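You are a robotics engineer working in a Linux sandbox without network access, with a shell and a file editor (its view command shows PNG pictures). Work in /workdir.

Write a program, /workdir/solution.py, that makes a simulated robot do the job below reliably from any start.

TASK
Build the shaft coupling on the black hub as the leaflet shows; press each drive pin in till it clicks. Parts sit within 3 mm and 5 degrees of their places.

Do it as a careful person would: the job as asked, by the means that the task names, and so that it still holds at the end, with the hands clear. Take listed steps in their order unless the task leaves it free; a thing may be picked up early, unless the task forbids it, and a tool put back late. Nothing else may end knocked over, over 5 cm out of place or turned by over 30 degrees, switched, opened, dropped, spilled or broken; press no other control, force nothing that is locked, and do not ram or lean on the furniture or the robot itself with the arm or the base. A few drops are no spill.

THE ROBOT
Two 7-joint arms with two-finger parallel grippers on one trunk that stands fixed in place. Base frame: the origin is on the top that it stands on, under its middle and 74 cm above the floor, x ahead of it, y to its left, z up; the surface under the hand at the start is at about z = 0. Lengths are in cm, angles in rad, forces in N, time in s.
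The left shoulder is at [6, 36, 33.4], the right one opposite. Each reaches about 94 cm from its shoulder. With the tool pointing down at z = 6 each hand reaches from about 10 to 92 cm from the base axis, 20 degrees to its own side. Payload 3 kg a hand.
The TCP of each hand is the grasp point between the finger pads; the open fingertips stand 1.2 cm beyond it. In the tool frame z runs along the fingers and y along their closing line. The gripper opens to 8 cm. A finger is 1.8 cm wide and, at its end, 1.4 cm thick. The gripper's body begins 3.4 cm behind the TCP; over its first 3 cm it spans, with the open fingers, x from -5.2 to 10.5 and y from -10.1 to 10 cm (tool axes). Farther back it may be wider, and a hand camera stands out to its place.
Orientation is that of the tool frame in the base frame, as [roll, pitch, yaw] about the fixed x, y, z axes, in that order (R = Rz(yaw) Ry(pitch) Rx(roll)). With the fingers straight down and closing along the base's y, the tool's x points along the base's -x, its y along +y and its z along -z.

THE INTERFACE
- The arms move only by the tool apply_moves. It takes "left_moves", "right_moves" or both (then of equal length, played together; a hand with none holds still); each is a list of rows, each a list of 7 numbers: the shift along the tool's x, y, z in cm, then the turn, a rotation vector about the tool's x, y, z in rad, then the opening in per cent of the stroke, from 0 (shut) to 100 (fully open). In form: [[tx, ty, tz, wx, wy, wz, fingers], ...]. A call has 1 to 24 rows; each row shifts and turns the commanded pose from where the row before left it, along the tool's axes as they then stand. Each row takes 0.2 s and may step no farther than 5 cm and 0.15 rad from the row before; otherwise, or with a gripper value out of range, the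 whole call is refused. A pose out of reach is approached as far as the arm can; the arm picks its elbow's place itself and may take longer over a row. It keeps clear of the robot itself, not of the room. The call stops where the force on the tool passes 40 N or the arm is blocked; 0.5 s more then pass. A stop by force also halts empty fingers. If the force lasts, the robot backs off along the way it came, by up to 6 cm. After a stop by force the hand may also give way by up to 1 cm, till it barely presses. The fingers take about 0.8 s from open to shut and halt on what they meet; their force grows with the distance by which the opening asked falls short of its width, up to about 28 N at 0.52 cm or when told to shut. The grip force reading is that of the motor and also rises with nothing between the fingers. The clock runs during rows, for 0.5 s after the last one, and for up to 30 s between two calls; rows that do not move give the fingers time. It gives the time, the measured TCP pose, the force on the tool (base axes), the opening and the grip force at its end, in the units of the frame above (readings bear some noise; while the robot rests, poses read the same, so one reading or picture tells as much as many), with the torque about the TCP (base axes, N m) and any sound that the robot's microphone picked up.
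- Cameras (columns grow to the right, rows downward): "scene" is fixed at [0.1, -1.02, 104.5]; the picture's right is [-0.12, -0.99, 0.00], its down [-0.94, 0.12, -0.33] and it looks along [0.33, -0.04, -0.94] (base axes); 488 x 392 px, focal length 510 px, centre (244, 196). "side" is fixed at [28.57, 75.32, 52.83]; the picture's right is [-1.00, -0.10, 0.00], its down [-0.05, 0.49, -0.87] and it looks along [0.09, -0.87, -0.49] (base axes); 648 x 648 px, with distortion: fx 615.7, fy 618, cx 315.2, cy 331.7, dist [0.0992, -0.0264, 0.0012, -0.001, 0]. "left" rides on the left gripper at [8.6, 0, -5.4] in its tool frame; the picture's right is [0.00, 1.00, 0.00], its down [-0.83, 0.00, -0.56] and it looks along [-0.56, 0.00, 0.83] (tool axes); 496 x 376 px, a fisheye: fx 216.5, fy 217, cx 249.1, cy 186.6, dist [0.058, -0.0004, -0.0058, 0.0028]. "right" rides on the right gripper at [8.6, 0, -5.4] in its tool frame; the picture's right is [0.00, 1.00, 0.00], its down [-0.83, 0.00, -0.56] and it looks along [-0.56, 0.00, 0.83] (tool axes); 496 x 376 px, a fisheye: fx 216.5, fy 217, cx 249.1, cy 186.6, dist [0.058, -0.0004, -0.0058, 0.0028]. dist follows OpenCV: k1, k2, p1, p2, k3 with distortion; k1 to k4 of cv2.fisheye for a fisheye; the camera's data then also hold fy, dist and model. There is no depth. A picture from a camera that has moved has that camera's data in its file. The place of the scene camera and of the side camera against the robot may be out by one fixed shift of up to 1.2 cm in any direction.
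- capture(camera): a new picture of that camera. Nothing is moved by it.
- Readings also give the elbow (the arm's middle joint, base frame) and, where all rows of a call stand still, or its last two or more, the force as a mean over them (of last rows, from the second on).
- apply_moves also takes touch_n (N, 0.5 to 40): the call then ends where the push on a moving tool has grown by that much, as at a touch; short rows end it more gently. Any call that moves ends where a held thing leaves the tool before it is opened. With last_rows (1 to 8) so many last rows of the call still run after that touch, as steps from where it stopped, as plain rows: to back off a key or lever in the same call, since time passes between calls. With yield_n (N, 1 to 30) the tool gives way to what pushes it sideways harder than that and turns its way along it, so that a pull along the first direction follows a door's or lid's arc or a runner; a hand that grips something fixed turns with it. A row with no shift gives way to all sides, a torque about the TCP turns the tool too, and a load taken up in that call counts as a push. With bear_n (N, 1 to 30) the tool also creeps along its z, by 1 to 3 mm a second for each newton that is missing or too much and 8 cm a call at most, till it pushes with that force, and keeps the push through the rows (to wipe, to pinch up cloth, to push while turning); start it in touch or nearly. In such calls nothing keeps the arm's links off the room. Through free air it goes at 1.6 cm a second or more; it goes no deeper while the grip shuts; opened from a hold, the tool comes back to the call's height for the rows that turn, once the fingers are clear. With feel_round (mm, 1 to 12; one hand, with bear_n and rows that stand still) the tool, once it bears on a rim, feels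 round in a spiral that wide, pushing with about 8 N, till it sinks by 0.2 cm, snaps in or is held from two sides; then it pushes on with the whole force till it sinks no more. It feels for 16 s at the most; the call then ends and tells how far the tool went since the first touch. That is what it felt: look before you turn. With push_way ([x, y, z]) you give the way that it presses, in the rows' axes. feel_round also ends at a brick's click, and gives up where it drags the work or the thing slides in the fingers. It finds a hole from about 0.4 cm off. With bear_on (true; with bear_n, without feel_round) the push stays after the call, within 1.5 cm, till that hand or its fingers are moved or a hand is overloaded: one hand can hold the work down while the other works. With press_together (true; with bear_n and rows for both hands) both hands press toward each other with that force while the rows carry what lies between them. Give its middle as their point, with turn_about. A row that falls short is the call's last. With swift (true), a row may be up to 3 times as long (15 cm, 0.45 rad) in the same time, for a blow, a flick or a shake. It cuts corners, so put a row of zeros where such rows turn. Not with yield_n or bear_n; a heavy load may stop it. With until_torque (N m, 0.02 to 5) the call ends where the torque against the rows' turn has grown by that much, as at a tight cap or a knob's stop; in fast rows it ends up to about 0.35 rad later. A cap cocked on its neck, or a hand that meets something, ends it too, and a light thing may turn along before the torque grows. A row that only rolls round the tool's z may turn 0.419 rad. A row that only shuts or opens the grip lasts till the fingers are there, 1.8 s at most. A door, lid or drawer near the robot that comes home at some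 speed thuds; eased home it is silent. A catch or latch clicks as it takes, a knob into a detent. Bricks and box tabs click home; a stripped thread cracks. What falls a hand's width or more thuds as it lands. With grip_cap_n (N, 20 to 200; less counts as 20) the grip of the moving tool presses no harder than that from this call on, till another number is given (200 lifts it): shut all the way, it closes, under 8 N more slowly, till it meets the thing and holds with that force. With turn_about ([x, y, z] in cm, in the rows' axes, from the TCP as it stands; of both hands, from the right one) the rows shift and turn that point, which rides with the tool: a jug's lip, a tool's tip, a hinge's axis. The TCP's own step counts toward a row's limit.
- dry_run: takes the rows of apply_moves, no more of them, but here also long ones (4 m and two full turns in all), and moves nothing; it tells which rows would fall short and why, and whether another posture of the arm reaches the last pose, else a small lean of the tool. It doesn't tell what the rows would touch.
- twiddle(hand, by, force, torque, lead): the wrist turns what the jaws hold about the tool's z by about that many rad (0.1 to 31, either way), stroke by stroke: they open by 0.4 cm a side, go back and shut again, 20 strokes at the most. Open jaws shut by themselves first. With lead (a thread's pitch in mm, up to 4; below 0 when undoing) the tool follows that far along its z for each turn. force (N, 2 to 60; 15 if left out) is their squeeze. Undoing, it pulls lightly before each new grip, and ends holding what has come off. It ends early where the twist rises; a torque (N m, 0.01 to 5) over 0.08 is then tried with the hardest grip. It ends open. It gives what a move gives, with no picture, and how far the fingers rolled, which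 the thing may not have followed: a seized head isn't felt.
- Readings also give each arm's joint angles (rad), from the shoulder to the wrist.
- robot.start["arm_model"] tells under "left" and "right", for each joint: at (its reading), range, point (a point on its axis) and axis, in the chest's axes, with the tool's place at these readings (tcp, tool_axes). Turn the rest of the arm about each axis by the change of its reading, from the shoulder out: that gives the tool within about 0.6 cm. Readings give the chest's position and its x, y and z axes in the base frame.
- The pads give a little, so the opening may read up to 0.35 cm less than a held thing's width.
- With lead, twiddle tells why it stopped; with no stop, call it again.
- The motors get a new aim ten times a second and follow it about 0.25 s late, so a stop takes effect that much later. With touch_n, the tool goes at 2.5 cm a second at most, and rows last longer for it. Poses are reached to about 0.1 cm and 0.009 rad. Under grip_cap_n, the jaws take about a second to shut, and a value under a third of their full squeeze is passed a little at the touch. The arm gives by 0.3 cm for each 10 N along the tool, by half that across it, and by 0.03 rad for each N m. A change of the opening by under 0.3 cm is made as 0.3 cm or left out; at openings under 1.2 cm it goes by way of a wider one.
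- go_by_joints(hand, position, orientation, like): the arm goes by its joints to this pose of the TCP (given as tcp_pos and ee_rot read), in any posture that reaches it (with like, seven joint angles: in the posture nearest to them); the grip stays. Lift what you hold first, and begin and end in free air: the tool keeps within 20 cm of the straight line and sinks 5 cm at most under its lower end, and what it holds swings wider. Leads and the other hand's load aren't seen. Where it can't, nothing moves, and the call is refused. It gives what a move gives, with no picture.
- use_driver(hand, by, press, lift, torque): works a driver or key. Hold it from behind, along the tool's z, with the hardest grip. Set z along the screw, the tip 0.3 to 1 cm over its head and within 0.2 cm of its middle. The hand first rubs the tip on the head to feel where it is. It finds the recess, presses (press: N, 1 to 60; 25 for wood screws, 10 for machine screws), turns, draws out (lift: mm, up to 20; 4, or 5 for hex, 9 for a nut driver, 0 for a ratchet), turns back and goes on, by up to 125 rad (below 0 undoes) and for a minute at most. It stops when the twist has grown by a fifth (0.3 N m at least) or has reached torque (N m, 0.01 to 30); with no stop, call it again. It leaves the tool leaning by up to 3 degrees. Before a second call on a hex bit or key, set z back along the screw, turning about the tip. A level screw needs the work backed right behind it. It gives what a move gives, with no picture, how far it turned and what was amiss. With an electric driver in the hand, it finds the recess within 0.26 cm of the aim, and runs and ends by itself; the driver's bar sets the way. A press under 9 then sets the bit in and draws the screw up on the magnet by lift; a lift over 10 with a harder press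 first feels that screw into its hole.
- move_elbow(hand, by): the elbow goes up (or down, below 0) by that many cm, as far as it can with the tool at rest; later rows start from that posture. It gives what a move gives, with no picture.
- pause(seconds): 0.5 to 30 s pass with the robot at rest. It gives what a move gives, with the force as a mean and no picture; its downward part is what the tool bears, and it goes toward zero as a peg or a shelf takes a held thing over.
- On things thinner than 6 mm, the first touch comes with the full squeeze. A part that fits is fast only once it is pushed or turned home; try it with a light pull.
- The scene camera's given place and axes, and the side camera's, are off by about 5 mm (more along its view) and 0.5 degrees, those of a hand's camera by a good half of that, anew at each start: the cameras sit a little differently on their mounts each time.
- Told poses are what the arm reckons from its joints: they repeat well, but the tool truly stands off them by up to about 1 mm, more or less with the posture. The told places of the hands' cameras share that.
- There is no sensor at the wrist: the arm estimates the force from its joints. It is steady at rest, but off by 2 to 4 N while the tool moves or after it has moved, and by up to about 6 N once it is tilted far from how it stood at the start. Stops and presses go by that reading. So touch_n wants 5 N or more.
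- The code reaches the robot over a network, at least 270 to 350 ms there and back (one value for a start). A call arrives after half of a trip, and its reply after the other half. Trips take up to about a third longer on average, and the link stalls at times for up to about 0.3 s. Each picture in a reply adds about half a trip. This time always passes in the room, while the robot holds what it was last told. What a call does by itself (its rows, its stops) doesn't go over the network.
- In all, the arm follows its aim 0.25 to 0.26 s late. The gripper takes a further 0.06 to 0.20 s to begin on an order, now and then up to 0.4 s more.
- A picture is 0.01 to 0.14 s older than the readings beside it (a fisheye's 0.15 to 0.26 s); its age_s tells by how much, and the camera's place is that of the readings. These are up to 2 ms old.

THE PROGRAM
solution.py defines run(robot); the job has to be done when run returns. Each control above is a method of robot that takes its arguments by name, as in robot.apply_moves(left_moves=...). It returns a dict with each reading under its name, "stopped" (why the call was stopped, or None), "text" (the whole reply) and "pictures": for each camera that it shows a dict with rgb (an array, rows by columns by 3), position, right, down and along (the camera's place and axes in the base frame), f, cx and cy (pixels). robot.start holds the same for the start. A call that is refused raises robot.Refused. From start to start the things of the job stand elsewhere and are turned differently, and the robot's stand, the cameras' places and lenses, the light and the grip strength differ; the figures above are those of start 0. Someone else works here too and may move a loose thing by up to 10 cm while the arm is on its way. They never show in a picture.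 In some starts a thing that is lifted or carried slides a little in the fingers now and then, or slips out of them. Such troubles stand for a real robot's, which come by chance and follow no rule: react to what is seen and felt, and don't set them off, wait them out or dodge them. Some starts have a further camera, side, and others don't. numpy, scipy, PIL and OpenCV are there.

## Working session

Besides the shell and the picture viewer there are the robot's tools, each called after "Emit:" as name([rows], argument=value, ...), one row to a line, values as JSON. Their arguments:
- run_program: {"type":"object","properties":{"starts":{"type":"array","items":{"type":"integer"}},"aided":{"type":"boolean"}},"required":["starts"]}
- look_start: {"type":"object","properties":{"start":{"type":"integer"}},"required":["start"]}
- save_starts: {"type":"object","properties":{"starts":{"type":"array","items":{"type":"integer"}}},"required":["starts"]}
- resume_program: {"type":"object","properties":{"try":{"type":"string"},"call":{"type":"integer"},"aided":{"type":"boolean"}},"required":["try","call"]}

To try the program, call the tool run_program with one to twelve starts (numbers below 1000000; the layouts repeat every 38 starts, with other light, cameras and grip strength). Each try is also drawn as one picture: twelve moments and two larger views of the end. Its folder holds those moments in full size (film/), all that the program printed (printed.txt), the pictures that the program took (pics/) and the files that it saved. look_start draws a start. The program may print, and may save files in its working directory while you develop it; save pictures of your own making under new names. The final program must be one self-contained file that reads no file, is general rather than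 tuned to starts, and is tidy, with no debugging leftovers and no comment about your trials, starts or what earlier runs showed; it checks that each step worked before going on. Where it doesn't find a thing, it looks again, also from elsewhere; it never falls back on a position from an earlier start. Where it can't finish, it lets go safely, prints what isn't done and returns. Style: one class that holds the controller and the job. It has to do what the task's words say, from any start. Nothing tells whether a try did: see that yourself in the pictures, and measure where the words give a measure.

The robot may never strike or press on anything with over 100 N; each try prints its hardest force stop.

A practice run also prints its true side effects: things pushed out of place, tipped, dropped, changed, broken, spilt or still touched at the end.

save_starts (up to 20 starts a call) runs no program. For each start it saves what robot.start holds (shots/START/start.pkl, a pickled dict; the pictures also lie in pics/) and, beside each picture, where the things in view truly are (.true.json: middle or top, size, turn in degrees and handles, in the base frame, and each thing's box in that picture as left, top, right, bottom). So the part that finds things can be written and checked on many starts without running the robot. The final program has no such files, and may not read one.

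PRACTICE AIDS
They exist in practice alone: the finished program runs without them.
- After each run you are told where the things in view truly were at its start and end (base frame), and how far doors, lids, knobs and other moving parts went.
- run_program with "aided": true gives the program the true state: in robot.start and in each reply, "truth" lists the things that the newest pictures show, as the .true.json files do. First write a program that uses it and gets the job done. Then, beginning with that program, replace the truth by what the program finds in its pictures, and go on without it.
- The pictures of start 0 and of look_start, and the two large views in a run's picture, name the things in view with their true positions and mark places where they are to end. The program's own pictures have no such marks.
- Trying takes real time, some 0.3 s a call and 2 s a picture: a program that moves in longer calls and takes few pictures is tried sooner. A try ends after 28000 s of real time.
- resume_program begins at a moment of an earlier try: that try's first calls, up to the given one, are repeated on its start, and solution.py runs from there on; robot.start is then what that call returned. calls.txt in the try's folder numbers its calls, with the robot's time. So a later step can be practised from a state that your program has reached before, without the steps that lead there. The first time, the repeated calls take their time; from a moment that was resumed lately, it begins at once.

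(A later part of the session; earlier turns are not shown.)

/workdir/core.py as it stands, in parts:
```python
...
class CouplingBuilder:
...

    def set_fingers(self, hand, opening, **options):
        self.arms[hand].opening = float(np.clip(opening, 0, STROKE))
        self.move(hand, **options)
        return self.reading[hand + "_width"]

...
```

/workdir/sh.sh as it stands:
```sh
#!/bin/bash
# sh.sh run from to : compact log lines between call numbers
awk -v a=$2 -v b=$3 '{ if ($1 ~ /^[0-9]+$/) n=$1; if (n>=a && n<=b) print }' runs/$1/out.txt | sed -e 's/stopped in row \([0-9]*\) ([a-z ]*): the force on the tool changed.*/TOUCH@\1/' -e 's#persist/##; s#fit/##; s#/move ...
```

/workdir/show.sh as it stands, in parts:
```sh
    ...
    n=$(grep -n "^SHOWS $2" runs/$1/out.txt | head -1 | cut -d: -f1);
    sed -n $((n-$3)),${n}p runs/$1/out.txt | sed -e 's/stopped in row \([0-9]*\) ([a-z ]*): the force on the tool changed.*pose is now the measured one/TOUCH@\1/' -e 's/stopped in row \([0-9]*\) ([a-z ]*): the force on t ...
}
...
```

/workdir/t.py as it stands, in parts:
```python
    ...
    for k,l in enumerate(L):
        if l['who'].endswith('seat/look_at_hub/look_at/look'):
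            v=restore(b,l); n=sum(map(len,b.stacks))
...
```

Emit:
run_program(starts=[1,2,5,8,10,11,13,14,18,19,26,27], aided=true)

```text
start 1: the program ran to its end; ended at 1790 s after 857 calls; force stops 1, the hardest at 40 N; side effects: pc buffer5 is still touched; picture: runs/018_start1/film.png
truly, at the start (base frame, cm): driving hub middle [17.7, 14.2, 2.7], turned -131.0 degrees; brass collar middle [22.3, 45.0, 0.4], turned -109.0 degrees; rubber buffer middle [22.2, -6.0, 1.0], turned 44.0 degrees; brass collar middle [38.6, 24.3, 0.4], turned 124.0 degrees; rubber buffer middle [16.7, -9.5, 1.0], turned 173.0 degrees; brass collar middle [19.7, 32.7, 0.4], turned 80.0 degrees; rubber buffer middle [24.3, -15.9, 1.0], turned 87.0 degrees; brass collar middle [46.4, 21.1, 0.4], turned 45.0 degrees; rubber buffer middle [34.4, 8.0, 1.0], turned -147.0 degrees; brass collar middle [44.6, 48.9, 0.4], turned 83.0 degrees; rubber buffer middle [26.2, -23.8, 1.0], turned 18.0 degrees; brass collar middle [52.1, 43.3, 0.4], turned -101.0 degrees; rubber buffer middle [19.8, -16.5, 1.0], turned -13.0 degrees; nylon spacer middle [43.5, 13.2, 0.5], turned 21.0 degrees; driven hub middle [40.1, -9.2, 2.3], turned -178.0 degrees; drive pin middle [43.6, 35.9, 0.7], turned -126.0 degrees
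truly, at the end (base frame, cm): driving hub middle [20.6, 9.4, 2.7], turned -128.0 degrees; brass collar middle [16.0, 10.1, 4.2], turned -147.0 degrees; rubber buffer middle [25.2, 8.7, 5.6], turned -22.0 degrees; brass collar middle [25.2, 8.8, 4.2], turned 9.0 degrees; rubber buffer middle [18.8, 13.8, 5.6], turned 14.0 degrees; brass collar middle [18.8, 13.7, 4.2], turned 131.0 degrees; rubber buffer middle [16.0, 10.0, 5.6], turned 147.0 degrees; brass collar middle [23.5, 13.1, 4.2], turned 97.0 degrees; rubber buffer middle [23.4, 13.1, 5.6], turned 50.0 degrees; brass collar middle [17.7, 5.7, 4.2], turned -28.0 degrees; rubber buffer middle [26.2, -23.8, 1.0], turned 18.0 degrees; brass collar middle [22.3, 5.1, 4.2], turned 146.0 degrees; rubber buffer middle [16.3, 9.8, 9.4], turned 67.0 degrees; nylon spacer middle [20.6, 9.4, 4.3], turned 116.0 degrees; driven hub middle [40.1, -9.2, 2.3], turned -178.0 degrees; drive pin middle [17.7, 5.7, 4.6], turned -98.0 degrees
the buffer does not go home
the right hand has not got hold of the buffer
the right hand has not got hold of the buffer
the buffer does not find its way in
the buffer does not go home
the buffer does not go home
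the buffer does not go home
Traceback (most recent call last):
  File "solution.py", line 1296, in run
    try: b.build()
         ~~~~~~~^^
  File "solution.py", line 1236, in build
    self.persist(self.fit, kind, index)
    ~~~~~~~~~~~~^^^^^^^^^^^^^^^^^^^^^^^
  File "solution.py", line 1228, in persist
    raise RuntimeError("gave up after twelve tries")
RuntimeError: gave up after twelve tries

start 2: the program ran to its end; ended at 494 s after 212 calls; force stops 0; side effects: none; picture: runs/018_start2/film.png
truly, at the start (base frame, cm): driving hub middle [31.7, -9.2, 2.7], turned 89.0 degrees; brass collar middle [32.6, 33.3, 0.4], turned 124.0 degrees; rubber buffer middle [27.7, 11.4, 1.0], turned 174.0 degrees; brass collar middle [31.2, 24.9, 0.4], turned -43.0 degrees; rubber buffer middle [11.0, -18.2, 1.0], turned 119.0 degrees; brass collar middle [39.4, -21.1, 0.4], turned 21.0 degrees; rubber buffer middle [33.0, -19.6, 1.0], turned 37.0 degrees; brass collar middle [19.1, 17.2, 0.4], turned -107.0 degrees; rubber buffer middle [21.2, -10.5, 1.0], turned -68.0 degrees; brass collar middle [12.6, -4.0, 0.4], turned 156.0 degrees; rubber buffer middle [24.2, -36.7, 1.0], turned -115.0 degrees; brass collar middle [55.2, 16.3, 0.4], turned -153.0 degrees; rubber buffer middle [53.8, 2.4, 1.0], turned -180.0 degrees; nylon spacer middle [45.2, -3.7, 0.5], turned -19.0 degrees; driven hub middle [42.2, -36.5, 2.3], turned -78.0 degrees; drive pin middle [41.8, 2.5, 0.7], turned -155.0 degrees
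truly, at the end (base frame, cm): driving hub middle [31.7, -9.2, 2.7], turned 89.0 degrees; brass collar middle [32.6, 33.3, 0.4], turned 124.0 degrees; rubber buffer middle [27.7, 11.4, 1.0], turned 174.0 degrees; brass collar middle [31.2, 24.9, 0.4], turned -43.0 degrees; rubber buffer middle [11.0, -18.2, 1.0], turned 119.0 degrees; brass collar middle [39.4, -21.1, 0.4], turned 21.0 degrees; rubber buffer middle [33.0, -19.6, 1.0], turned 37.0 degrees; brass collar middle [19.1, 17.2, 0.4], turned -107.0 degrees; rubber buffer middle [21.2, -10.5, 1.0], turned -68.0 degrees; brass collar middle [12.6, -4.0, 0.4], turned 156.0 degrees; rubber buffer middle [24.2, -36.7, 1.0], turned -115.0 degrees; brass collar middle [55.2, 16.3, 0.4], turned -153.0 degrees; rubber buffer middle [53.8, 2.4, 1.0], turned -180.0 degrees; nylon spacer middle [31.6, -9.2, 4.3], turned -22.0 degrees; driven hub middle [42.2, -36.5, 2.3], turned -78.0 degrees; drive pin middle [31.7, -4.5, 4.6], turned 59.0 degrees
no hand can get at the pin
no hand can get at the pin
no hand can get at the pin
no hand can get at the pin
no hand can get at the pin
no hand can get at the pin
no hand can get at the pin
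no hand can get at the pin
no hand can get at the pin
no hand can get at the pin
no hand can get at the pin
no hand can get at the pin
Traceback (most recent call last):
  File "solution.py", line 1296, in run
    try: b.build()
         ~~~~~~~^^
  File "solution.py", line 1236, in build
    self.persist(self.fit, kind, index)
    ~~~~~~~~~~~~^^^^^^^^^^^^^^^^^^^^^^^
  File "solution.py", line 1228, in persist
    raise RuntimeError("gave up after twelve tries")
RuntimeError: gave up after twelve tries

start 5: the program ran to its end; ended at 74 s after 35 calls; force stops 1, the hardest at 40 N; side effects: none; picture: runs/018_start5/film.png
truly, at the start (base frame, cm): driving hub middle [27.0, 12.0, 2.7], turned -90.0 degrees; brass collar middle [17.9, 26.4, 0.4], turned -84.0 degrees; rubber buffer middle [20.8, 1.6, 1.0], turned 155.0 degrees; brass collar middle [28.2, 21.4, 0.4], turned -90.0 degrees; rubber buffer middle [37.8, -3.0, 1.0], turned -47.0 degrees; brass collar middle [47.7, 1.1, 0.4], turned -11.0 degrees; rubber buffer middle [14.9, -7.7, 1.0], turned -60.0 degrees; brass collar middle [43.1, 35.6, 0.4], turned -51.0 degrees; rubber buffer middle [38.7, 23.0, 1.0], turned 63.0 degrees; brass collar middle [43.4, 43.7, 0.4], turned -113.0 degrees; rubber buffer middle [46.7, -4.3, 1.0], turned -84.0 degrees; brass collar middle [44.5, 9.9, 0.4], turned 80.0 degrees; rubber buffer middle [22.4, -22.0, 1.0], turned 179.0 degrees; nylon spacer middle [20.6, 35.6, 0.5], turned -5.0 degrees; driven hub middle [39.7, -20.5, 2.3], turned 121.0 degrees; drive pin middle [45.0, 24.1, 0.7], turned -13.0 degrees
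truly, at the end (base frame, cm): driving hub middle [27.0, 12.0, 2.7], turned -90.0 degrees; brass collar middle [17.9, 26.4, 0.4], turned -84.0 degrees; rubber buffer middle [20.8, 1.6, 1.0], turned 155.0 degrees; brass collar middle [28.2, 21.4, 0.4], turned -90.0 degrees; rubber buffer middle [37.8, -3.0, 1.0], turned -47.0 degrees; brass collar middle [47.7, 1.1, 0.4], turned -11.0 degrees; rubber buffer middle [14.9, -7.7, 1.0], turned -60.0 degrees; brass collar middle [43.1, 35.6, 0.4], turned -51.0 degrees; rubber buffer middle [38.7, 23.0, 1.0], turned 63.0 degrees; brass collar middle [43.4, 43.7, 0.4], turned -113.0 degrees; rubber buffer middle [46.7, -4.3, 1.0], turned -84.0 degrees; brass collar middle [44.5, 9.9, 0.4], turned 80.0 degrees; rubber buffer middle [22.4, -22.0, 1.0], turned 179.0 degrees; nylon spacer middle [20.6, 35.6, 0.5], turned -5.0 degrees; driven hub middle [39.7, -20.5, 2.3], turned 121.0 degrees; drive pin middle [45.0, 24.1, 0.7], turned -13.0 degrees
no hand can get at the spacer
no hand can get at the spacer
no hand can get at the spacer
no hand can get at the spacer
no hand can get at the spacer
no hand can get at the spacer
no hand can get at the spacer
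no hand can get at the spacer
no hand can get at the spacer
no hand can get at the spacer
no hand can get at the spacer
no hand can get at the spacer
Traceback (most recent call last):
  File "solution.py", line 1296, in run
    try: b.build()
         ~~~~~~~^^
  File "solution.py", line 1236, in build
    self.persist(self.fit, kind, index)
    ~~~~~~~~~~~~^^^^^^^^^^^^^^^^^^^^^^^
  File "solution.py", line 1228, in persist
    raise RuntimeError("gave up after twelve tries")
RuntimeError: gave up after twelve tries

start 8: the program ran to its end; ended at 127 s after 56 calls; force stops 0; side effects: none; picture: runs/018_start8/film.png
truly, at the start (base frame, cm): driving hub middle [20.6, 12.0, 2.7], turned -157.0 degrees; brass collar middle [51.0, 33.9, 0.4], turned -137.0 degrees; rubber buffer middle [38.0, 4.5, 1.0], turned 161.0 degrees; brass collar middle [17.8, 40.4, 0.4], turned -148.0 degrees; rubber buffer middle [26.0, -10.8, 1.0], turned -33.0 degrees; brass collar middle [24.4, 34.5, 0.4], turned 145.0 degrees; rubber buffer middle [27.8, -3.1, 1.0], turned -44.0 degrees; brass collar middle [34.6, 9.4, 0.4], turned -127.0 degrees; rubber buffer middle [15.6, -19.7, 1.0], turned 62.0 degrees; brass collar middle [53.3, 42.5, 0.4], turned 179.0 degrees; rubber buffer middle [51.7, 8.8, 1.0], turned 82.0 degrees; brass collar middle [44.9, 27.3, 0.4], turned -105.0 degrees; rubber buffer middle [45.6, 3.5, 1.0], turned 168.0 degrees; nylon spacer middle [34.6, 17.6, 0.5], turned -91.0 degrees; driven hub middle [41.2, -8.1, 2.3], turned -81.0 degrees; drive pin middle [28.4, 23.9, 0.7], turned 7.0 degrees
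truly, at the end (base frame, cm): driving hub middle [20.6, 12.0, 2.7], turned -157.0 degrees; brass collar middle [51.0, 33.9, 0.4], turned -137.0 degrees; rubber buffer middle [38.0, 4.5, 1.0], turned 161.0 degrees; brass collar middle [17.8, 40.4, 0.4], turned -148.0 degrees; rubber buffer middle [26.0, -10.8, 1.0], turned -33.0 degrees; brass collar middle [24.4, 34.5, 0.4], turned 145.0 degrees; rubber buffer middle [27.8, -3.1, 1.0], turned -44.0 degrees; brass collar middle [34.6, 9.4, 0.4], turned -127.0 degrees; rubber buffer middle [15.6, -19.7, 1.0], turned 62.0 degrees; brass collar middle [53.3, 42.5, 0.4], turned 179.0 degrees; rubber buffer middle [51.7, 8.8, 1.0], turned 82.0 degrees; brass collar middle [44.9, 27.3, 0.4], turned -105.0 degrees; rubber buffer middle [45.6, 3.5, 1.0], turned 168.0 degrees; nylon spacer middle [34.6, 17.6, 0.5], turned -91.0 degrees; driven hub middle [41.2, -8.1, 2.3], turned -81.0 degrees; drive pin middle [28.4, 23.9, 0.7], turned 7.0 degrees
ution.py", line 1296, in run
    try: b.build()
         ~~~~~~~^^
  File "solution.py", line 1232, in build
    self.survey()
    ~~~~~~~~~~~^^
  File "solution.py", line 790, in survey
    self.calibrate(hand)
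    ~~~~~~~~~~~~~~^^^^^^
  File "solution.py", line 861, in calibrate
    raise RuntimeError(f"the {hand} camera cannot be calibrated")
RuntimeError: the right camera cannot be calibrated

start 10: the program ran to its end; ended at 112 s after 53 calls; force stops 0; side effects: none; picture: runs/018_start10/film.png
truly, at the start (base frame, cm): driving hub middle [32.9, 0.2, 2.7], turned -88.0 degrees; brass collar middle [34.9, -10.5, 0.4], turned 175.0 degrees; rubber buffer middle [30.3, 12.8, 1.0], turned -9.0 degrees; brass collar middle [35.9, 10.5, 0.4], turned 143.0 degrees; rubber buffer middle [45.9, 8.9, 1.0], turned -162.0 degrees; brass collar middle [40.0, 38.7, 0.4], turned 22.0 degrees; rubber buffer middle [22.8, -2.5, 1.0], turned -76.0 degrees; brass collar middle [13.8, 24.2, 0.4], turned -129.0 degrees; rubber buffer middle [12.5, -20.9, 1.0], turned 79.0 degrees; brass collar middle [57.1, 36.4, 0.4], turned -46.0 degrees; rubber buffer middle [29.5, -21.8, 1.0], turned -2.0 degrees; brass collar middle [49.7, 15.3, 0.4], turned 112.0 degrees; rubber buffer middle [20.9, -16.9, 1.0], turned 54.0 degrees; nylon spacer middle [17.0, 4.0, 0.5], turned -167.0 degrees; driven hub middle [46.7, -17.3, 2.3], turned -71.0 degrees; drive pin middle [41.2, 29.4, 0.7], turned 172.0 degrees
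truly, at the end (base frame, cm): driving hub middle [32.9, 0.2, 2.7], turned -88.0 degrees; brass collar middle [34.9, -10.5, 0.4], turned 175.0 degrees; rubber buffer middle [30.3, 12.8, 1.0], turned -9.0 degrees; brass collar middle [35.9, 10.5, 0.4], turned 143.0 degrees; rubber buffer middle [45.9, 8.9, 1.0], turned -162.0 degrees; brass collar middle [40.0, 38.7, 0.4], turned 22.0 degrees; rubber buffer middle [22.8, -2.5, 1.0], turned -76.0 degrees; brass collar middle [13.8, 24.2, 0.4], turned -129.0 degrees; rubber buffer middle [12.5, -20.9, 1.0], turned 79.0 degrees; brass collar middle [57.1, 36.4, 0.4], turned -46.0 degrees; rubber buffer middle [29.5, -21.8, 1.0], turned -2.0 degrees; brass collar middle [49.7, 15.3, 0.4], turned 112.0 degrees; rubber buffer middle [20.9, -16.9, 1.0], turned 54.0 degrees; nylon spacer middle [17.0, 4.0, 0.5], turned -167.0 degrees; driven hub middle [46.7, -17.3, 2.3], turned -71.0 degrees; drive pin middle [41.2, 29.4, 0.7], turned 172.0 degrees
ution.py", line 1296, in run
    try: b.build()
         ~~~~~~~^^
  File "solution.py", line 1232, in build
    self.survey()
    ~~~~~~~~~~~^^
  File "solution.py", line 790, in survey
    self.calibrate(hand)
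    ~~~~~~~~~~~~~~^^^^^^
  File "solution.py", line 861, in calibrate
    raise RuntimeError(f"the {hand} camera cannot be calibrated")
RuntimeError: the right camera cannot be calibrated

start 11: the program ran to its end; ended at 1339 s after 642 calls; force stops 1, the hardest at 40 N; side effects: none; picture: runs/018_start11/film.png
truly, at the start (base frame, cm): driving hub middle [16.9, 0.9, 2.7], turned -86.0 degrees; brass collar middle [30.3, 8.3, 0.4], turned -123.0 degrees; rubber buffer middle [29.9, -16.6, 1.0], turned 152.0 degrees; brass collar middle [41.2, -0.1, 0.4], turned -82.0 degrees; rubber buffer middle [47.8, -9.3, 1.0], turned 75.0 degrees; brass collar middle [15.3, 20.0, 0.4], turned 85.0 degrees; rubber buffer middle [31.0, -5.4, 1.0], turned 110.0 degrees; brass collar middle [36.8, 32.5, 0.4], turned -42.0 degrees; rubber buffer middle [35.8, -8.8, 1.0], turned -14.0 degrees; brass collar middle [20.2, 37.3, 0.4], turned 161.0 degrees; rubber buffer middle [23.7, -16.8, 1.0], turned 174.0 degrees; brass collar middle [45.7, 34.1, 0.4], turned 134.0 degrees; rubber buffer middle [9.4, -16.9, 1.0], turned 50.0 degrees; nylon spacer middle [11.4, 12.8, 0.5], turned -82.0 degrees; driven hub middle [45.6, -31.4, 2.3], turned -31.0 degrees; drive pin middle [42.4, 8.0, 0.7], turned -132.0 degrees
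truly, at the end (base frame, cm): driving hub middle [19.6, 0.5, 2.7], turned -84.0 degrees; brass collar middle [24.0, -1.4, 4.2], turned 3.0 degrees; rubber buffer middle [15.3, 2.4, 5.6], turned -109.0 degrees; brass collar middle [23.4, 3.2, 4.2], turned 144.0 degrees; rubber buffer middle [15.9, -2.3, 5.6], turned -159.0 degrees; brass collar middle [15.9, -2.3, 4.2], turned -132.0 degrees; rubber buffer middle [24.0, -1.4, 5.6], turned -67.0 degrees; brass collar middle [19.1, 5.2, 4.2], turned 24.0 degrees; rubber buffer middle [19.1, 5.1, 5.6], turned -8.0 degrees; brass collar middle [20.2, -4.2, 4.2], turned -28.0 degrees; rubber buffer middle [23.4, 3.3, 5.6], turned -40.0 degrees; brass collar middle [15.3, 2.3, 4.2], turned -55.0 degrees; rubber buffer middle [20.2, -4.2, 5.6], turned 162.0 degrees; nylon spacer middle [19.7, 0.4, 4.3], turned -26.0 degrees; driven hub middle [19.6, 0.5, 7.0], turned -24.0 degrees; drive pin middle [19.1, 5.1, 4.6], turned 66.0 degrees

start 13: the program ran to its end; ended at 985 s after 437 calls; force stops 2, the hardest at 40 N; side effects: none; picture: runs/018_start13/film.png
truly, at the start (base frame, cm): driving hub middle [16.1, 8.6, 2.7], turned 132.0 degrees; brass collar middle [45.7, 28.3, 0.4], turned -88.0 degrees; rubber buffer middle [34.8, 7.0, 1.0], turned -173.0 degrees; brass collar middle [30.1, 4.6, 0.4], turned -70.0 degrees; rubber buffer middle [22.6, -7.9, 1.0], turned -168.0 degrees; brass collar middle [12.3, 24.8, 0.4], turned 74.0 degrees; rubber buffer middle [15.1, -21.8, 1.0], turned -9.0 degrees; brass collar middle [18.1, 25.0, 0.4], turned -17.0 degrees; rubber buffer middle [35.7, 16.4, 1.0], turned 112.0 degrees; brass collar middle [42.8, 2.0, 0.4], turned 174.0 degrees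; rubber buffer middle [26.9, -22.6, 1.0], turned -124.0 degrees; brass collar middle [35.3, 43.1, 0.4], turned 160.0 degrees; rubber buffer middle [13.1, -11.3, 1.0], turned -146.0 degrees; nylon spacer middle [40.9, 9.7, 0.5], turned 159.0 degrees; driven hub middle [34.5, -9.0, 2.3], turned -90.0 degrees; drive pin middle [42.2, 33.2, 0.7], turned 162.0 degrees
truly, at the end (base frame, cm): driving hub middle [16.3, 8.6, 2.7], turned 132.0 degrees; brass collar middle [13.2, 12.1, 4.2], turned -2.0 degrees; rubber buffer middle [34.8, 7.0, 1.0], turned -173.0 degrees; brass collar middle [20.9, 9.5, 4.2], turned 138.0 degrees; rubber buffer middle [22.6, -7.9, 1.0], turned -168.0 degrees; brass collar middle [12.3, 24.8, 0.4], turned 74.0 degrees; rubber buffer middle [15.1, -21.8, 1.0], turned -9.0 degrees; brass collar middle [11.7, 7.6, 4.2], turned 70.0 degrees; rubber buffer middle [35.7, 16.4, 1.0], turned 112.0 degrees; brass collar middle [17.7, 13.1, 4.2], turned 36.0 degrees; rubber buffer middle [26.9, -22.6, 1.0], turned -124.0 degrees; brass collar middle [14.8, 4.2, 4.2], turned 8.0 degrees; rubber buffer middle [13.1, -11.3, 1.0], turned -146.0 degrees; nylon spacer middle [16.3, 8.6, 4.3], turned 21.0 degrees; driven hub middle [34.5, -9.0, 2.3], turned -90.0 degrees; drive pin middle [17.7, 13.0, 4.6], turned 70.0 degrees
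the left arm falls short of its goal
the left arm falls short of its goal
no hand can get at the collar
no hand can get at the collar
no hand can get at the collar
no hand can get at the collar
no hand can get at the collar
no hand can get at the collar
no hand can get at the collar
no hand can get at the collar
no hand can get at the collar
no hand can get at the collar
no hand can get at the collar
no hand can get at the collar
Traceback (most recent call last):
  File "solution.py", line 1296, in run
    try: b.build()
         ~~~~~~~^^
  File "solution.py", line 1236, in build
    self.persist(self.fit, kind, index)
    ~~~~~~~~~~~~^^^^^^^^^^^^^^^^^^^^^^^
  File "solution.py", line 1228, in persist
    raise RuntimeError("gave up after twelve tries")
RuntimeError: gave up after twelve tries

start 14: the program ran to its end; ended at 971 s after 442 calls; force stops 0; side effects: none; picture: runs/018_start14/film.png
truly, at the start (base frame, cm): driving hub middle [15.6, -0.3, 2.7], turned -15.0 degrees; brass collar middle [23.6, 12.0, 0.4], turned -82.0 degrees; rubber buffer middle [33.1, -1.9, 1.0], turned 30.0 degrees; brass collar middle [41.4, 31.6, 0.4], turned -24.0 degrees; rubber buffer middle [32.1, -24.6, 1.0], turned -15.0 degrees; brass collar middle [19.2, 11.8, 0.4], turned -93.0 degrees; rubber buffer middle [16.5, -18.3, 1.0], turned -49.0 degrees; brass collar middle [57.9, 27.8, 0.4], turned 130.0 degrees; rubber buffer middle [37.7, 8.7, 1.0], turned 88.0 degrees; brass collar middle [19.6, 21.7, 0.4], turned -159.0 degrees; rubber buffer middle [30.1, -19.8, 1.0], turned -16.0 degrees; brass collar middle [52.2, -1.2, 0.4], turned -46.0 degrees; rubber buffer middle [34.7, -32.9, 1.0], turned 0.0 degrees; nylon spacer middle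 [40.2, 0.9, 0.5], turned -27.0 degrees; driven hub middle [44.9, -18.1, 2.3], turned -3.0 degrees; drive pin middle [29.5, -9.8, 0.7], turned 15.0 degrees
truly, at the end (base frame, cm): driving hub middle [17.9, -0.3, 2.7], turned -11.0 degrees; brass collar middle [21.0, 3.3, 4.2], turned 123.0 degrees; rubber buffer middle [33.1, -1.9, 1.0], turned 30.0 degrees; brass collar middle [41.4, 31.6, 0.4], turned -24.0 degrees; rubber buffer middle [32.1, -24.6, 1.0], turned -15.0 degrees; brass collar middle [22.5, -1.2, 4.2], turned 33.0 degrees; rubber buffer middle [16.5, -18.3, 1.0], turned -49.0 degrees; brass collar middle [57.9, 27.8, 0.4], turned 130.0 degrees; rubber buffer middle [37.7, 8.7, 1.0], turned 88.0 degrees; brass collar middle [39.4, -7.4, 0.4], turned -54.0 degrees; rubber buffer middle [30.1, -19.8, 1.0], turned -16.0 degrees; brass collar middle [40.0, -0.1, 0.4], turned 73.0 degrees; rubber buffer middle [34.7, -32.9, 1.0], turned 0.0 degrees; nylon spacer middle [17.9, -0.3, 4.3], turned -52.0 degrees; driven hub middle [44.9, -18.1, 2.3], turned -3.0 degrees; drive pin middle [22.5, -1.2, 4.6], turned 27.0 degrees
Traceback (most recent call last):
  File "solution.py", line 1296, in run
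    try: b.build()
         ~~~~~~~^^
  File "solution.py", line 1236, in build
    self.persist(self.fit, kind, index)
    ~~~~~~~~~~~~^^^^^^^^^^^^^^^^^^^^^^^
  File "solution.py", line 1228, in persist
    raise RuntimeError("gave up after twelve tries")
RuntimeError: gave up after twelve tries

start 18: the program ran to its end; ended at 1282 s after 612 calls; force stops 0; side effects: none; picture: runs/018_start18/film.png
truly, at the start (base frame, cm): driving hub middle [24.4, 2.5, 2.7], turned 165.0 degrees; brass collar middle [49.1, 5.6, 0.4], turned -62.0 degrees; rubber buffer middle [34.0, -9.9, 1.0], turned -106.0 degrees; brass collar middle [45.7, 27.1, 0.4], turned 147.0 degrees; rubber buffer middle [23.4, -20.4, 1.0], turned 143.0 degrees; brass collar middle [43.9, 36.1, 0.4], turned 127.0 degrees; rubber buffer middle [40.0, -1.8, 1.0], turned -59.0 degrees; brass collar middle [21.9, 17.6, 0.4], turned 122.0 degrees; rubber buffer middle [35.8, 8.9, 1.0], turned 97.0 degrees; brass collar middle [40.3, 6.4, 0.4], turned -103.0 degrees; rubber buffer middle [18.3, -18.9, 1.0], turned 122.0 degrees; brass collar middle [48.7, 33.5, 0.4], turned -12.0 degrees; rubber buffer middle [22.8, -27.9, 1.0], turned 104.0 degrees; nylon spacer middle [37.4, -16.4, 0.5], turned 94.0 degrees; driven hub middle [45.1, -27.9, 2.3], turned -94.0 degrees; drive pin middle [24.0, 30.0, 0.7], turned 44.0 degrees
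truly, at the end (base frame, cm): driving hub middle [24.3, 2.4, 2.7], turned 165.0 degrees; brass collar middle [23.1, 7.0, 4.2], turned 28.0 degrees; rubber buffer middle [27.6, 5.8, 5.6], turned 13.0 degrees; brass collar middle [19.8, 3.7, 4.2], turned -62.0 degrees; rubber buffer middle [21.0, -0.9, 5.6], turned 62.0 degrees; brass collar middle [20.9, -0.9, 4.2], turned 52.0 degrees; rubber buffer middle [23.1, 7.0, 5.6], turned 76.0 degrees; brass collar middle [28.9, 1.3, 4.2], turned -30.0 degrees; rubber buffer middle [28.8, 1.3, 5.6], turned -123.0 degrees; brass collar middle [27.6, 5.8, 4.2], turned -29.0 degrees; rubber buffer middle [19.8, 3.7, 5.6], turned 152.0 degrees; brass collar middle [25.5, -2.1, 4.2], turned 63.0 degrees; rubber buffer middle [25.5, -2.1, 5.6], turned -137.0 degrees; nylon spacer middle [24.3, 2.4, 4.3], turned -177.0 degrees; driven hub middle [24.2, 2.5, 7.0], turned -75.0 degrees; drive pin middle [21.0, -0.8, 4.6], turned -108.0 degrees
the fingers met something beside the spacer
the right arm finds no way to [25. 29.  7.]

start 19: the program ran to its end; ended at 1527 s after 736 calls; force stops 2, the hardest at 40 N; side effects: pc buffer2 is still touched; picture: runs/018_start19/film.png
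truly, at the start (base frame, cm): driving hub middle [13.9, 2.7, 2.7], turned -174.0 degrees; brass collar middle [39.1, -13.4, 0.4], turned -20.0 degrees; rubber buffer middle [16.5, -18.0, 1.0], turned 46.0 degrees; brass collar middle [45.4, 14.1, 0.4], turned 90.0 degrees; rubber buffer middle [46.1, -35.6, 1.0], turned 100.0 degrees; brass collar middle [17.0, 23.4, 0.4], turned -91.0 degrees; rubber buffer middle [27.7, -37.2, 1.0], turned -105.0 degrees; brass collar middle [17.5, 30.4, 0.4], turned 39.0 degrees; rubber buffer middle [25.8, 2.5, 1.0], turned -35.0 degrees; brass collar middle [55.8, 27.8, 0.4], turned -29.0 degrees; rubber buffer middle [22.7, -10.6, 1.0], turned 6.0 degrees; brass collar middle [34.5, -12.8, 0.4], turned -176.0 degrees; rubber buffer middle [28.1, -6.3, 1.0], turned 54.0 degrees; nylon spacer middle [44.5, 29.7, 0.5], turned -9.0 degrees; driven hub middle [39.1, -23.9, 2.3], turned -86.0 degrees; drive pin middle [37.5, 30.3, 0.7], turned -92.0 degrees
truly, at the end (base frame, cm): driving hub middle [17.8, 2.2, 2.7], turned -173.0 degrees; brass collar middle [19.7, 6.5, 4.2], turned -11.0 degrees; rubber buffer middle [15.0, 6.0, 5.6], turned -23.0 degrees; brass collar middle [15.0, 5.9, 4.2], turned -96.0 degrees; rubber buffer middle [46.1, -35.6, 1.0], turned 100.0 degrees; brass collar middle [13.2, 1.7, 4.2], turned -130.0 degrees; rubber buffer middle [27.7, -37.2, 8.2], turned -105.0 degrees; brass collar middle [16.1, -2.1, 4.2], turned -7.0 degrees; rubber buffer middle [13.2, 1.7, 5.6], turned -98.0 degrees; brass collar middle [20.7, -1.5, 4.2], turned 25.0 degrees; rubber buffer middle [19.7, 6.5, 5.6], turned -8.0 degrees; brass collar middle [22.5, 2.8, 4.2], turned -138.0 degrees; rubber buffer middle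 [22.5, 2.7, 5.6], turned -98.0 degrees; nylon spacer middle [17.8, 2.2, 4.3], turned -2.0 degrees; driven hub middle [39.1, -23.9, 2.3], turned -86.0 degrees; drive pin middle [15.0, 6.0, 4.6], turned 156.0 degrees
the collar slipped out of the left hand
the collar does not go home
the left arm falls short of its goal
the left arm falls short of its goal
the left arm falls short of its goal
the left arm falls short of its goal
the left arm falls short of its goal
the left arm falls short of its goal
the left arm falls short of its goal
the left arm falls short of its goal
the left arm falls short of its goal
the left arm falls short of its goal
the left arm falls short of its goal
the left arm falls short of its goal
Traceback (most recent call last):
  File "solution.py", line 1296, in run
    try: b.build()
         ~~~~~~~^^
  File "solution.py", line 1236, in build
    self.persist(self.fit, kind, index)
    ~~~~~~~~~~~~^^^^^^^^^^^^^^^^^^^^^^^
  File "solution.py", line 1228, in persist
    raise RuntimeError("gave up after twelve tries")
RuntimeError: gave up after twelve tries

start 26: the program ran to its end; ended at 112 s after 53 calls; force stops 0; side effects: none; picture: runs/018_start26/film.png
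truly, at the start (base frame, cm): driving hub middle [35.5, -10.3, 2.7], turned 2.0 degrees; brass collar middle [20.1, 12.8, 0.4], turned 136.0 degrees; rubber buffer middle [21.1, -20.2, 1.0], turned -143.0 degrees; brass collar middle [15.2, 14.2, 0.4], turned 35.0 degrees; rubber buffer middle [39.0, 0.1, 1.0], turned 44.0 degrees; brass collar middle [47.8, 5.7, 0.4], turned -180.0 degrees; rubber buffer middle [19.2, -8.4, 1.0], turned 26.0 degrees; brass collar middle [48.9, -2.8, 0.4], turned -174.0 degrees; rubber buffer middle [40.8, 7.2, 1.0], turned -70.0 degrees; brass collar middle [45.9, 9.8, 0.4], turned 90.0 degrees; rubber buffer middle [19.9, 0.3, 1.0], turned -17.0 degrees; brass collar middle [46.8, -19.1, 0.4], turned -165.0 degrees; rubber buffer middle [18.3, -26.2, 1.0], turned -109.0 degrees; nylon spacer middle [38.1, -22.6, 0.5], turned 121.0 degrees; driven hub middle [44.4, -36.4, 2.3], turned -171.0 degrees; drive pin middle [36.0, 30.8, 0.7], turned 25.0 degrees
truly, at the end (base frame, cm): driving hub middle [35.5, -10.3, 2.7], turned 2.0 degrees; brass collar middle [20.1, 12.8, 0.4], turned 136.0 degrees; rubber buffer middle [21.1, -20.2, 1.0], turned -143.0 degrees; brass collar middle [15.2, 14.2, 0.4], turned 35.0 degrees; rubber buffer middle [39.0, 0.1, 1.0], turned 44.0 degrees; brass collar middle [47.8, 5.7, 0.4], turned -180.0 degrees; rubber buffer middle [19.2, -8.4, 1.0], turned 26.0 degrees; brass collar middle [48.9, -2.8, 0.4], turned -174.0 degrees; rubber buffer middle [40.8, 7.2, 1.0], turned -70.0 degrees; brass collar middle [45.9, 9.8, 0.4], turned 90.0 degrees; rubber buffer middle [19.9, 0.3, 1.0], turned -17.0 degrees; brass collar middle [46.8, -19.1, 0.4], turned -165.0 degrees; rubber buffer middle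 [18.3, -26.2, 1.0], turned -109.0 degrees; nylon spacer middle [38.1, -22.6, 0.5], turned 121.0 degrees; driven hub middle [44.4, -36.4, 2.3], turned -171.0 degrees; drive pin middle [36.0, 30.8, 0.7], turned 25.0 degrees
ution.py", line 1296, in run
    try: b.build()
         ~~~~~~~^^
  File "solution.py", line 1232, in build
    self.survey()
    ~~~~~~~~~~~^^
  File "solution.py", line 790, in survey
    self.calibrate(hand)
    ~~~~~~~~~~~~~~^^^^^^
  File "solution.py", line 861, in calibrate
    raise RuntimeError(f"the {hand} camera cannot be calibrated")
RuntimeError: the right camera cannot be calibrated

start 27: the program ran to its end; ended at 638 s after 262 calls; force stops 1, the hardest at 40 N; side effects: none; picture: runs/018_start27/film.png
truly, at the start (base frame, cm): driving hub middle [26.2, 6.6, 2.7], turned -93.0 degrees; brass collar middle [49.3, 31.6, 0.4], turned -109.0 degrees; rubber buffer middle [26.4, -7.2, 1.0], turned -20.0 degrees; brass collar middle [43.2, 32.9, 0.4], turned -104.0 degrees; rubber buffer middle [11.0, -13.3, 1.0], turned -142.0 degrees; brass collar middle [21.9, 19.8, 0.4], turned 0.0 degrees; rubber buffer middle [21.9, -17.2, 1.0], turned -55.0 degrees; brass collar middle [46.7, -0.4, 0.4], turned 162.0 degrees; rubber buffer middle [32.3, -8.6, 1.0], turned 29.0 degrees; brass collar middle [40.1, 22.4, 0.4], turned -117.0 degrees; rubber buffer middle [48.1, -9.2, 1.0], turned -165.0 degrees; brass collar middle [48.0, 26.1, 0.4], turned 40.0 degrees; rubber buffer middle [25.3, -28.4, 1.0], turned 102.0 degrees; nylon spacer middle [39.7, -3.6, 0.5], turned 55.0 degrees; driven hub middle [40.9, -19.7, 2.3], turned 95.0 degrees; drive pin middle [22.8, 23.7, 0.7], turned -173.0 degrees
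truly, at the end (base frame, cm): driving hub middle [26.0, 6.4, 2.7], turned -97.0 degrees; brass collar middle [49.3, 31.6, 0.4], turned -109.0 degrees; rubber buffer middle [26.4, -7.2, 1.0], turned -20.0 degrees; brass collar middle [43.2, 32.9, 0.4], turned -104.0 degrees; rubber buffer middle [11.0, -13.3, 1.0], turned -142.0 degrees; brass collar middle [21.9, 19.8, 0.4], turned 0.0 degrees; rubber buffer middle [21.9, -17.2, 1.0], turned -55.0 degrees; brass collar middle [46.7, -0.4, 0.4], turned 162.0 degrees; rubber buffer middle [32.3, -8.6, 1.0], turned 29.0 degrees; brass collar middle [40.1, 22.4, 0.4], turned -117.0 degrees; rubber buffer middle [48.1, -9.2, 1.0], turned -165.0 degrees; brass collar middle [48.0, 26.1, 0.4], turned 40.0 degrees; rubber buffer middle [25.3, -28.4, 1.0], turned 102.0 degrees; nylon spacer middle [26.0, 6.4, 4.3], turned -73.0 degrees; driven hub middle [40.9, -19.7, 2.3], turned 95.0 degrees; drive pin middle [22.2, 9.3, 4.6], turned 120.0 degrees
no hand can get at the pin
no hand can get at the pin
no hand can get at the pin
no hand can get at the pin
no hand can get at the pin
no hand can get at the pin
no hand can get at the pin
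no hand can get at the pin
no hand can get at the pin
no hand can get at the pin
no hand can get at the pin
no hand can get at the pin
Traceback (most recent call last):
  File "solution.py", line 1296, in run
    try: b.build()
         ~~~~~~~^^
  File "solution.py", line 1236, in build
    self.persist(self.fit, kind, index)
    ~~~~~~~~~~~~^^^^^^^^^^^^^^^^^^^^^^^
  File "solution.py", line 1228, in persist
    raise RuntimeError("gave up after twelve tries")
RuntimeError: gave up after twelve tries
```

```bash
cd /workdir; for f in runs/018*/out.txt; do grep -H -B1 -E "stopped|blocked" $f | grep -v "force on the tool changed\|left the tool\|feel\|tool went since" | grep -E "stopped|blocked" | sed 's/runs.018_//; s/.out.txt//; s#persist/##; s#fit/##; s#/move##; s#look_at_hub/look_at#hub#; s#travel/follow#go#; s#set_fingers#f#; s#, #,#g' | cut -c1-290 | head -5; done
```

```text
start1:6 9.7 survey/sweep/look_at/go r [59.16,-31.39,30.87] F [1.6,1.3,-2.0] w 7.99 0.1 [ 0.   0.3 -0.   1.7  0.2  1.6  0.4] the right wrist leant on something,up to 139 N stopped (right hand): the arm was blocked (hand on something outside); the commanded pose is now the measured one 
start1:16 28.8 survey/sweep/look_at/go l [59.01,30.81,30.87] F [1.0,1.8,1.8] w 7.99 0.0 [ 0.   0.3 -0.   1.7  0.2  1.6  0.4] the left wrist leant on something,up to 87 N hardest press of base,trunk or arm so far: 62 N stopped (left hand): the force on the tool passed its limit at 40 N (the
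start11:6 11.3 survey/sweep/look_at/go r [59.16,-31.37,30.72] F [-1.7,-0.6,-0.5] w 8.0 0.0 [ 0.   0.3 -0.   1.7  0.2  1.6  0.4] the right wrist leant on something,up to 118 N stopped (right hand): the arm was blocked; the commanded pose is now the measured one 
start11:16 30.7 survey/sweep/look_at/go l [59.31,31.92,30.93] F [1.0,-1.6,-2.4] w 8.0 0.1 [-0.   0.3  0.   1.7  0.2  1.6  0.4] the left wrist leant on something,up to 65 N hardest press of base,trunk or arm so far: 63 N stopped (left hand): the force on the tool passed its limit at 40 N (t
start13:6 10.5 survey/sweep/look_at/go r [59.08,-31.18,30.86] F [0.2,0.3,-0.3] w 8.0 0.1 [ 0.   0.3 -0.   1.7  0.2  1.6  0.4] the right wrist leant on something,up to 24 N stopped (right hand): the force on the tool passed its limit at 40 N (the readings are from after the stop); the comma
start13:16 31.1 survey/sweep/look_at/go l [59.32,31.79,30.87] F [-1.0,1.0,-0.7] w 8.0 0.1 [-0.   0.3 -0.   1.7  0.2  1.6  0.4] the left wrist leant on something,up to 80 N hardest press of base,trunk or arm so far: 79 N stopped (left hand): the force on the tool passed its limit at 40 N (t
start19:6 10.2 survey/sweep/look_at/go r [59.05,-31.31,30.84] F [1.4,-0.9,-1.3] w 8.0 0.0 [ 0.   0.3 -0.   1.7  0.2  1.6  0.4] the right wrist leant on something,up to 26 N stopped (right hand): the force on the tool passed its limit at 40 N (the readings are from after the stop); the comm
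start19:16 30.6 survey/sweep/look_at/go l [57.96,31.36,30.85] F [-1.2,0.6,-1.4] w 8.0 0.1 [ 0.   0.2 -0.   1.8  0.2  1.6  0.4] the left wrist leant on something,up to 105 N hardest press of base,trunk or arm so far: 49 N stopped (left hand): the arm was blocked (hand on something outside);
start19:494 1114.3 loose/sweep/look_at/go r [59.07,-30.99,30.85] F [1.0,-0.1,0.1] w 1.96 0.0 [ 0.   0.3 -0.   1.7  0.2  1.6  0.4] the right wrist leant on something,up to 77 N hardest press of base,trunk or arm so far: 61 N stopped (right hand): the force on the tool passed its limit at 40
start19:504 1137.4 loose/sweep/look_at/go l [57.99,31.7,30.94] F [0.1,0.9,-0.4] w 0.0 17.7 [-0.   0.2  0.   1.8  0.2  1.6  0.4] the left wrist leant on something,up to 99 N hardest press of base,trunk or arm so far: 88 N stopped (left hand): the arm was blocked (hand on something outside);
start27:6 11.4 survey/sweep/look_at/go r [59.02,-31.06,30.86] F [-0.6,-0.1,1.9] w 8.02 0.1 [ 0.   0.3 -0.   1.7  0.2  1.6  0.4] the right wrist leant on something,up to 38 N hardest press of base,trunk or arm so far: 33 N stopped (right hand): the force on the tool passed its limit at 40 N
start27:16 31.0 survey/sweep/look_at/go l [59.12,31.35,30.75] F [1.7,-0.7,0.2] w 8.02 0.0 [ 0.   0.3 -0.   1.7  0.2  1.6  0.4] the left wrist leant on something,up to 118 N hardest press of base,trunk or arm so far: 33 N stopped (left hand): the arm was blocked; the commanded pose is now t
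start5:6 10.0 survey/sweep/look_at/go r [59.01,-30.98,30.91] F [-0.7,1.3,-0.5] w 8.0 0.1 [ 0.   0.3 -0.   1.7  0.2  1.6  0.4] the right wrist leant on something,up to 90 N hardest press of base,trunk or arm so far: 82 N stopped (right hand): the force on the tool passed its limit at 40 N (
start5:16 28.9 survey/sweep/look_at/go l [59.12,31.37,30.79] F [0.3,2.8,-0.2] w 8.0 0.0 [ 0.   0.3 -0.   1.7  0.2  1.6  0.4] the left wrist leant on something,up to 119 N hardest press of base,trunk or arm so far: 82 N stopped (left hand): the arm was blocked; the commanded pose is now the
```

```bash
cd /workdir; ./sh.sh 018_start1 1 20 170; python3 - <<'E'
import cv2,numpy as np
ims=[cv2.resize(cv2.imread(f'shots/{n}/pics/000_scene.png') if __import__('os').path.exists(f'shots/{n}/pics/000_scene.png') else np.zeros((392,488,3),np.uint8),(488,392)) for n in (1,11,5,0,18,2)]
cv2.imwrite('v/a.png',np.vstack([np.hstack(ims[:3]),np.hstack(ims[3:])]))
E
ls shots/1 shots/1/pics
```

```text
1 1.9 survey/withdraw l [52.02,40.45,40.03] F [-0.1,-0.8,-1.4] w 7.99 0.0 
2 3.5 survey/withdraw r [65.03,-19.03,39.99] F [0.4,-0.3,0.7] w 7.99 0.0 
3 5.4 survey/sweep/look_at/park/go l [37.95,58.04,43.99] F [1.6,-1.1,-0.4] w 7.99 0.2 [-0.6 -0.5 -0.   2.3 -0.   1.4 -0.1] 
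4 7.0 survey/sweep/look_at/go r [49.36,-12.83,30.96] F [-0.1,0.4,1.3] w 7.99 0.1 [ 0.6  0.2 -0.1  1.8  0.1  1.7  0.1] 
5 survey/sweep/look_at/look right PIC
6 9.7 survey/sweep/look_at/go r [59.16,-31.39,30.87] F [1.6,1.3,-2.0] w 7.99 0.1 [ 0.   0.3 -0.   1.7  0.2  1.6  0.4] the right wrist leant on something,up to 139 N stopp
7 12.0 survey/sweep/look_at/go r [34.35,-43.18,30.88] F [-0.3,0.3,-0.1] w 7.99 0.1 [-0.2 -0.4 -0.1  2.5 -0.   1.6  0. ] the right wrist leant on something,up to 5 N 
8 survey/sweep/look_at/look right PIC
9 15.6 survey/sweep/look_at/go r [22.23,-10.06,30.89] F [-0.2,0.1,1.1] w 7.99 0.0 [ 1.  -0.4  0.   2.5 -0.   1.6 -0. ] 
10 survey/sweep/look_at/look right PIC
11 19.8 survey/sweep/look_at/park/go r [37.98,-58.05,44.0] F [-0.6,-0.4,-1.4] w 7.99 0.1 [-0.6 -0.5 -0.   2.3 -0.   1.4 -0.1] 
12 23.4 survey/sweep/look_at/go l [22.25,10.09,30.92] F [0.9,-1.1,2.6] w 7.99 0.0 [ 1.  -0.4  0.   2.5 -0.   1.6 -0. ] 
13 survey/sweep/look_at/look left PIC
14 26.2 survey/sweep/look_at/go l [49.41,12.84,30.91] F [-0.6,1.1,2.3] w 7.99 0.0 [ 0.6  0.2 -0.1  1.8  0.1  1.7  0.1] 
15 survey/sweep/look_at/look left PIC
16 28.8 survey/sweep/look_at/go l [59.01,30.81,30.87] F [1.0,1.8,1.8] w 7.99 0.0 [ 0.   0.3 -0.   1.7  0.2  1.6  0.4] the left wrist leant on something,up to 87 N hardest
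17 31.3 survey/sweep/look_at/go l [34.34,43.19,30.89] F [2.0,1.4,1.3] w 7.99 0.0 [-0.2 -0.4 -0.1  2.5 -0.   1.6  0. ] the left wrist leant on something,up to 8 N hardest 
18 survey/sweep/look_at/look left PIC
19 42.8 survey/calibrate/hub/go l [20.26,10.28,18.94] F [1.1,-0.3,2.7] w 7.99 0.0 [ 1.1 -0.2 -0.1  2.7 -0.   1.2  0. ] hardest press of base,trunk or arm so far: 62 N 
20 survey/calibrate/hub/look left PIC
     m hub 1 [17.79 14.53] -0.188 rise -0.1 fit 0.96 ('err',[0.09,0.33])
shots/1:
pics
start.pkl

shots/1/pics:
000_left.json
000_left.png
000_left.true.json
000_right.json
000_right.png
000_right.true.json
000_scene.json
000_scene.png
000_scene.true.json
000_side.json
000_side.png
000_side.true.json
```

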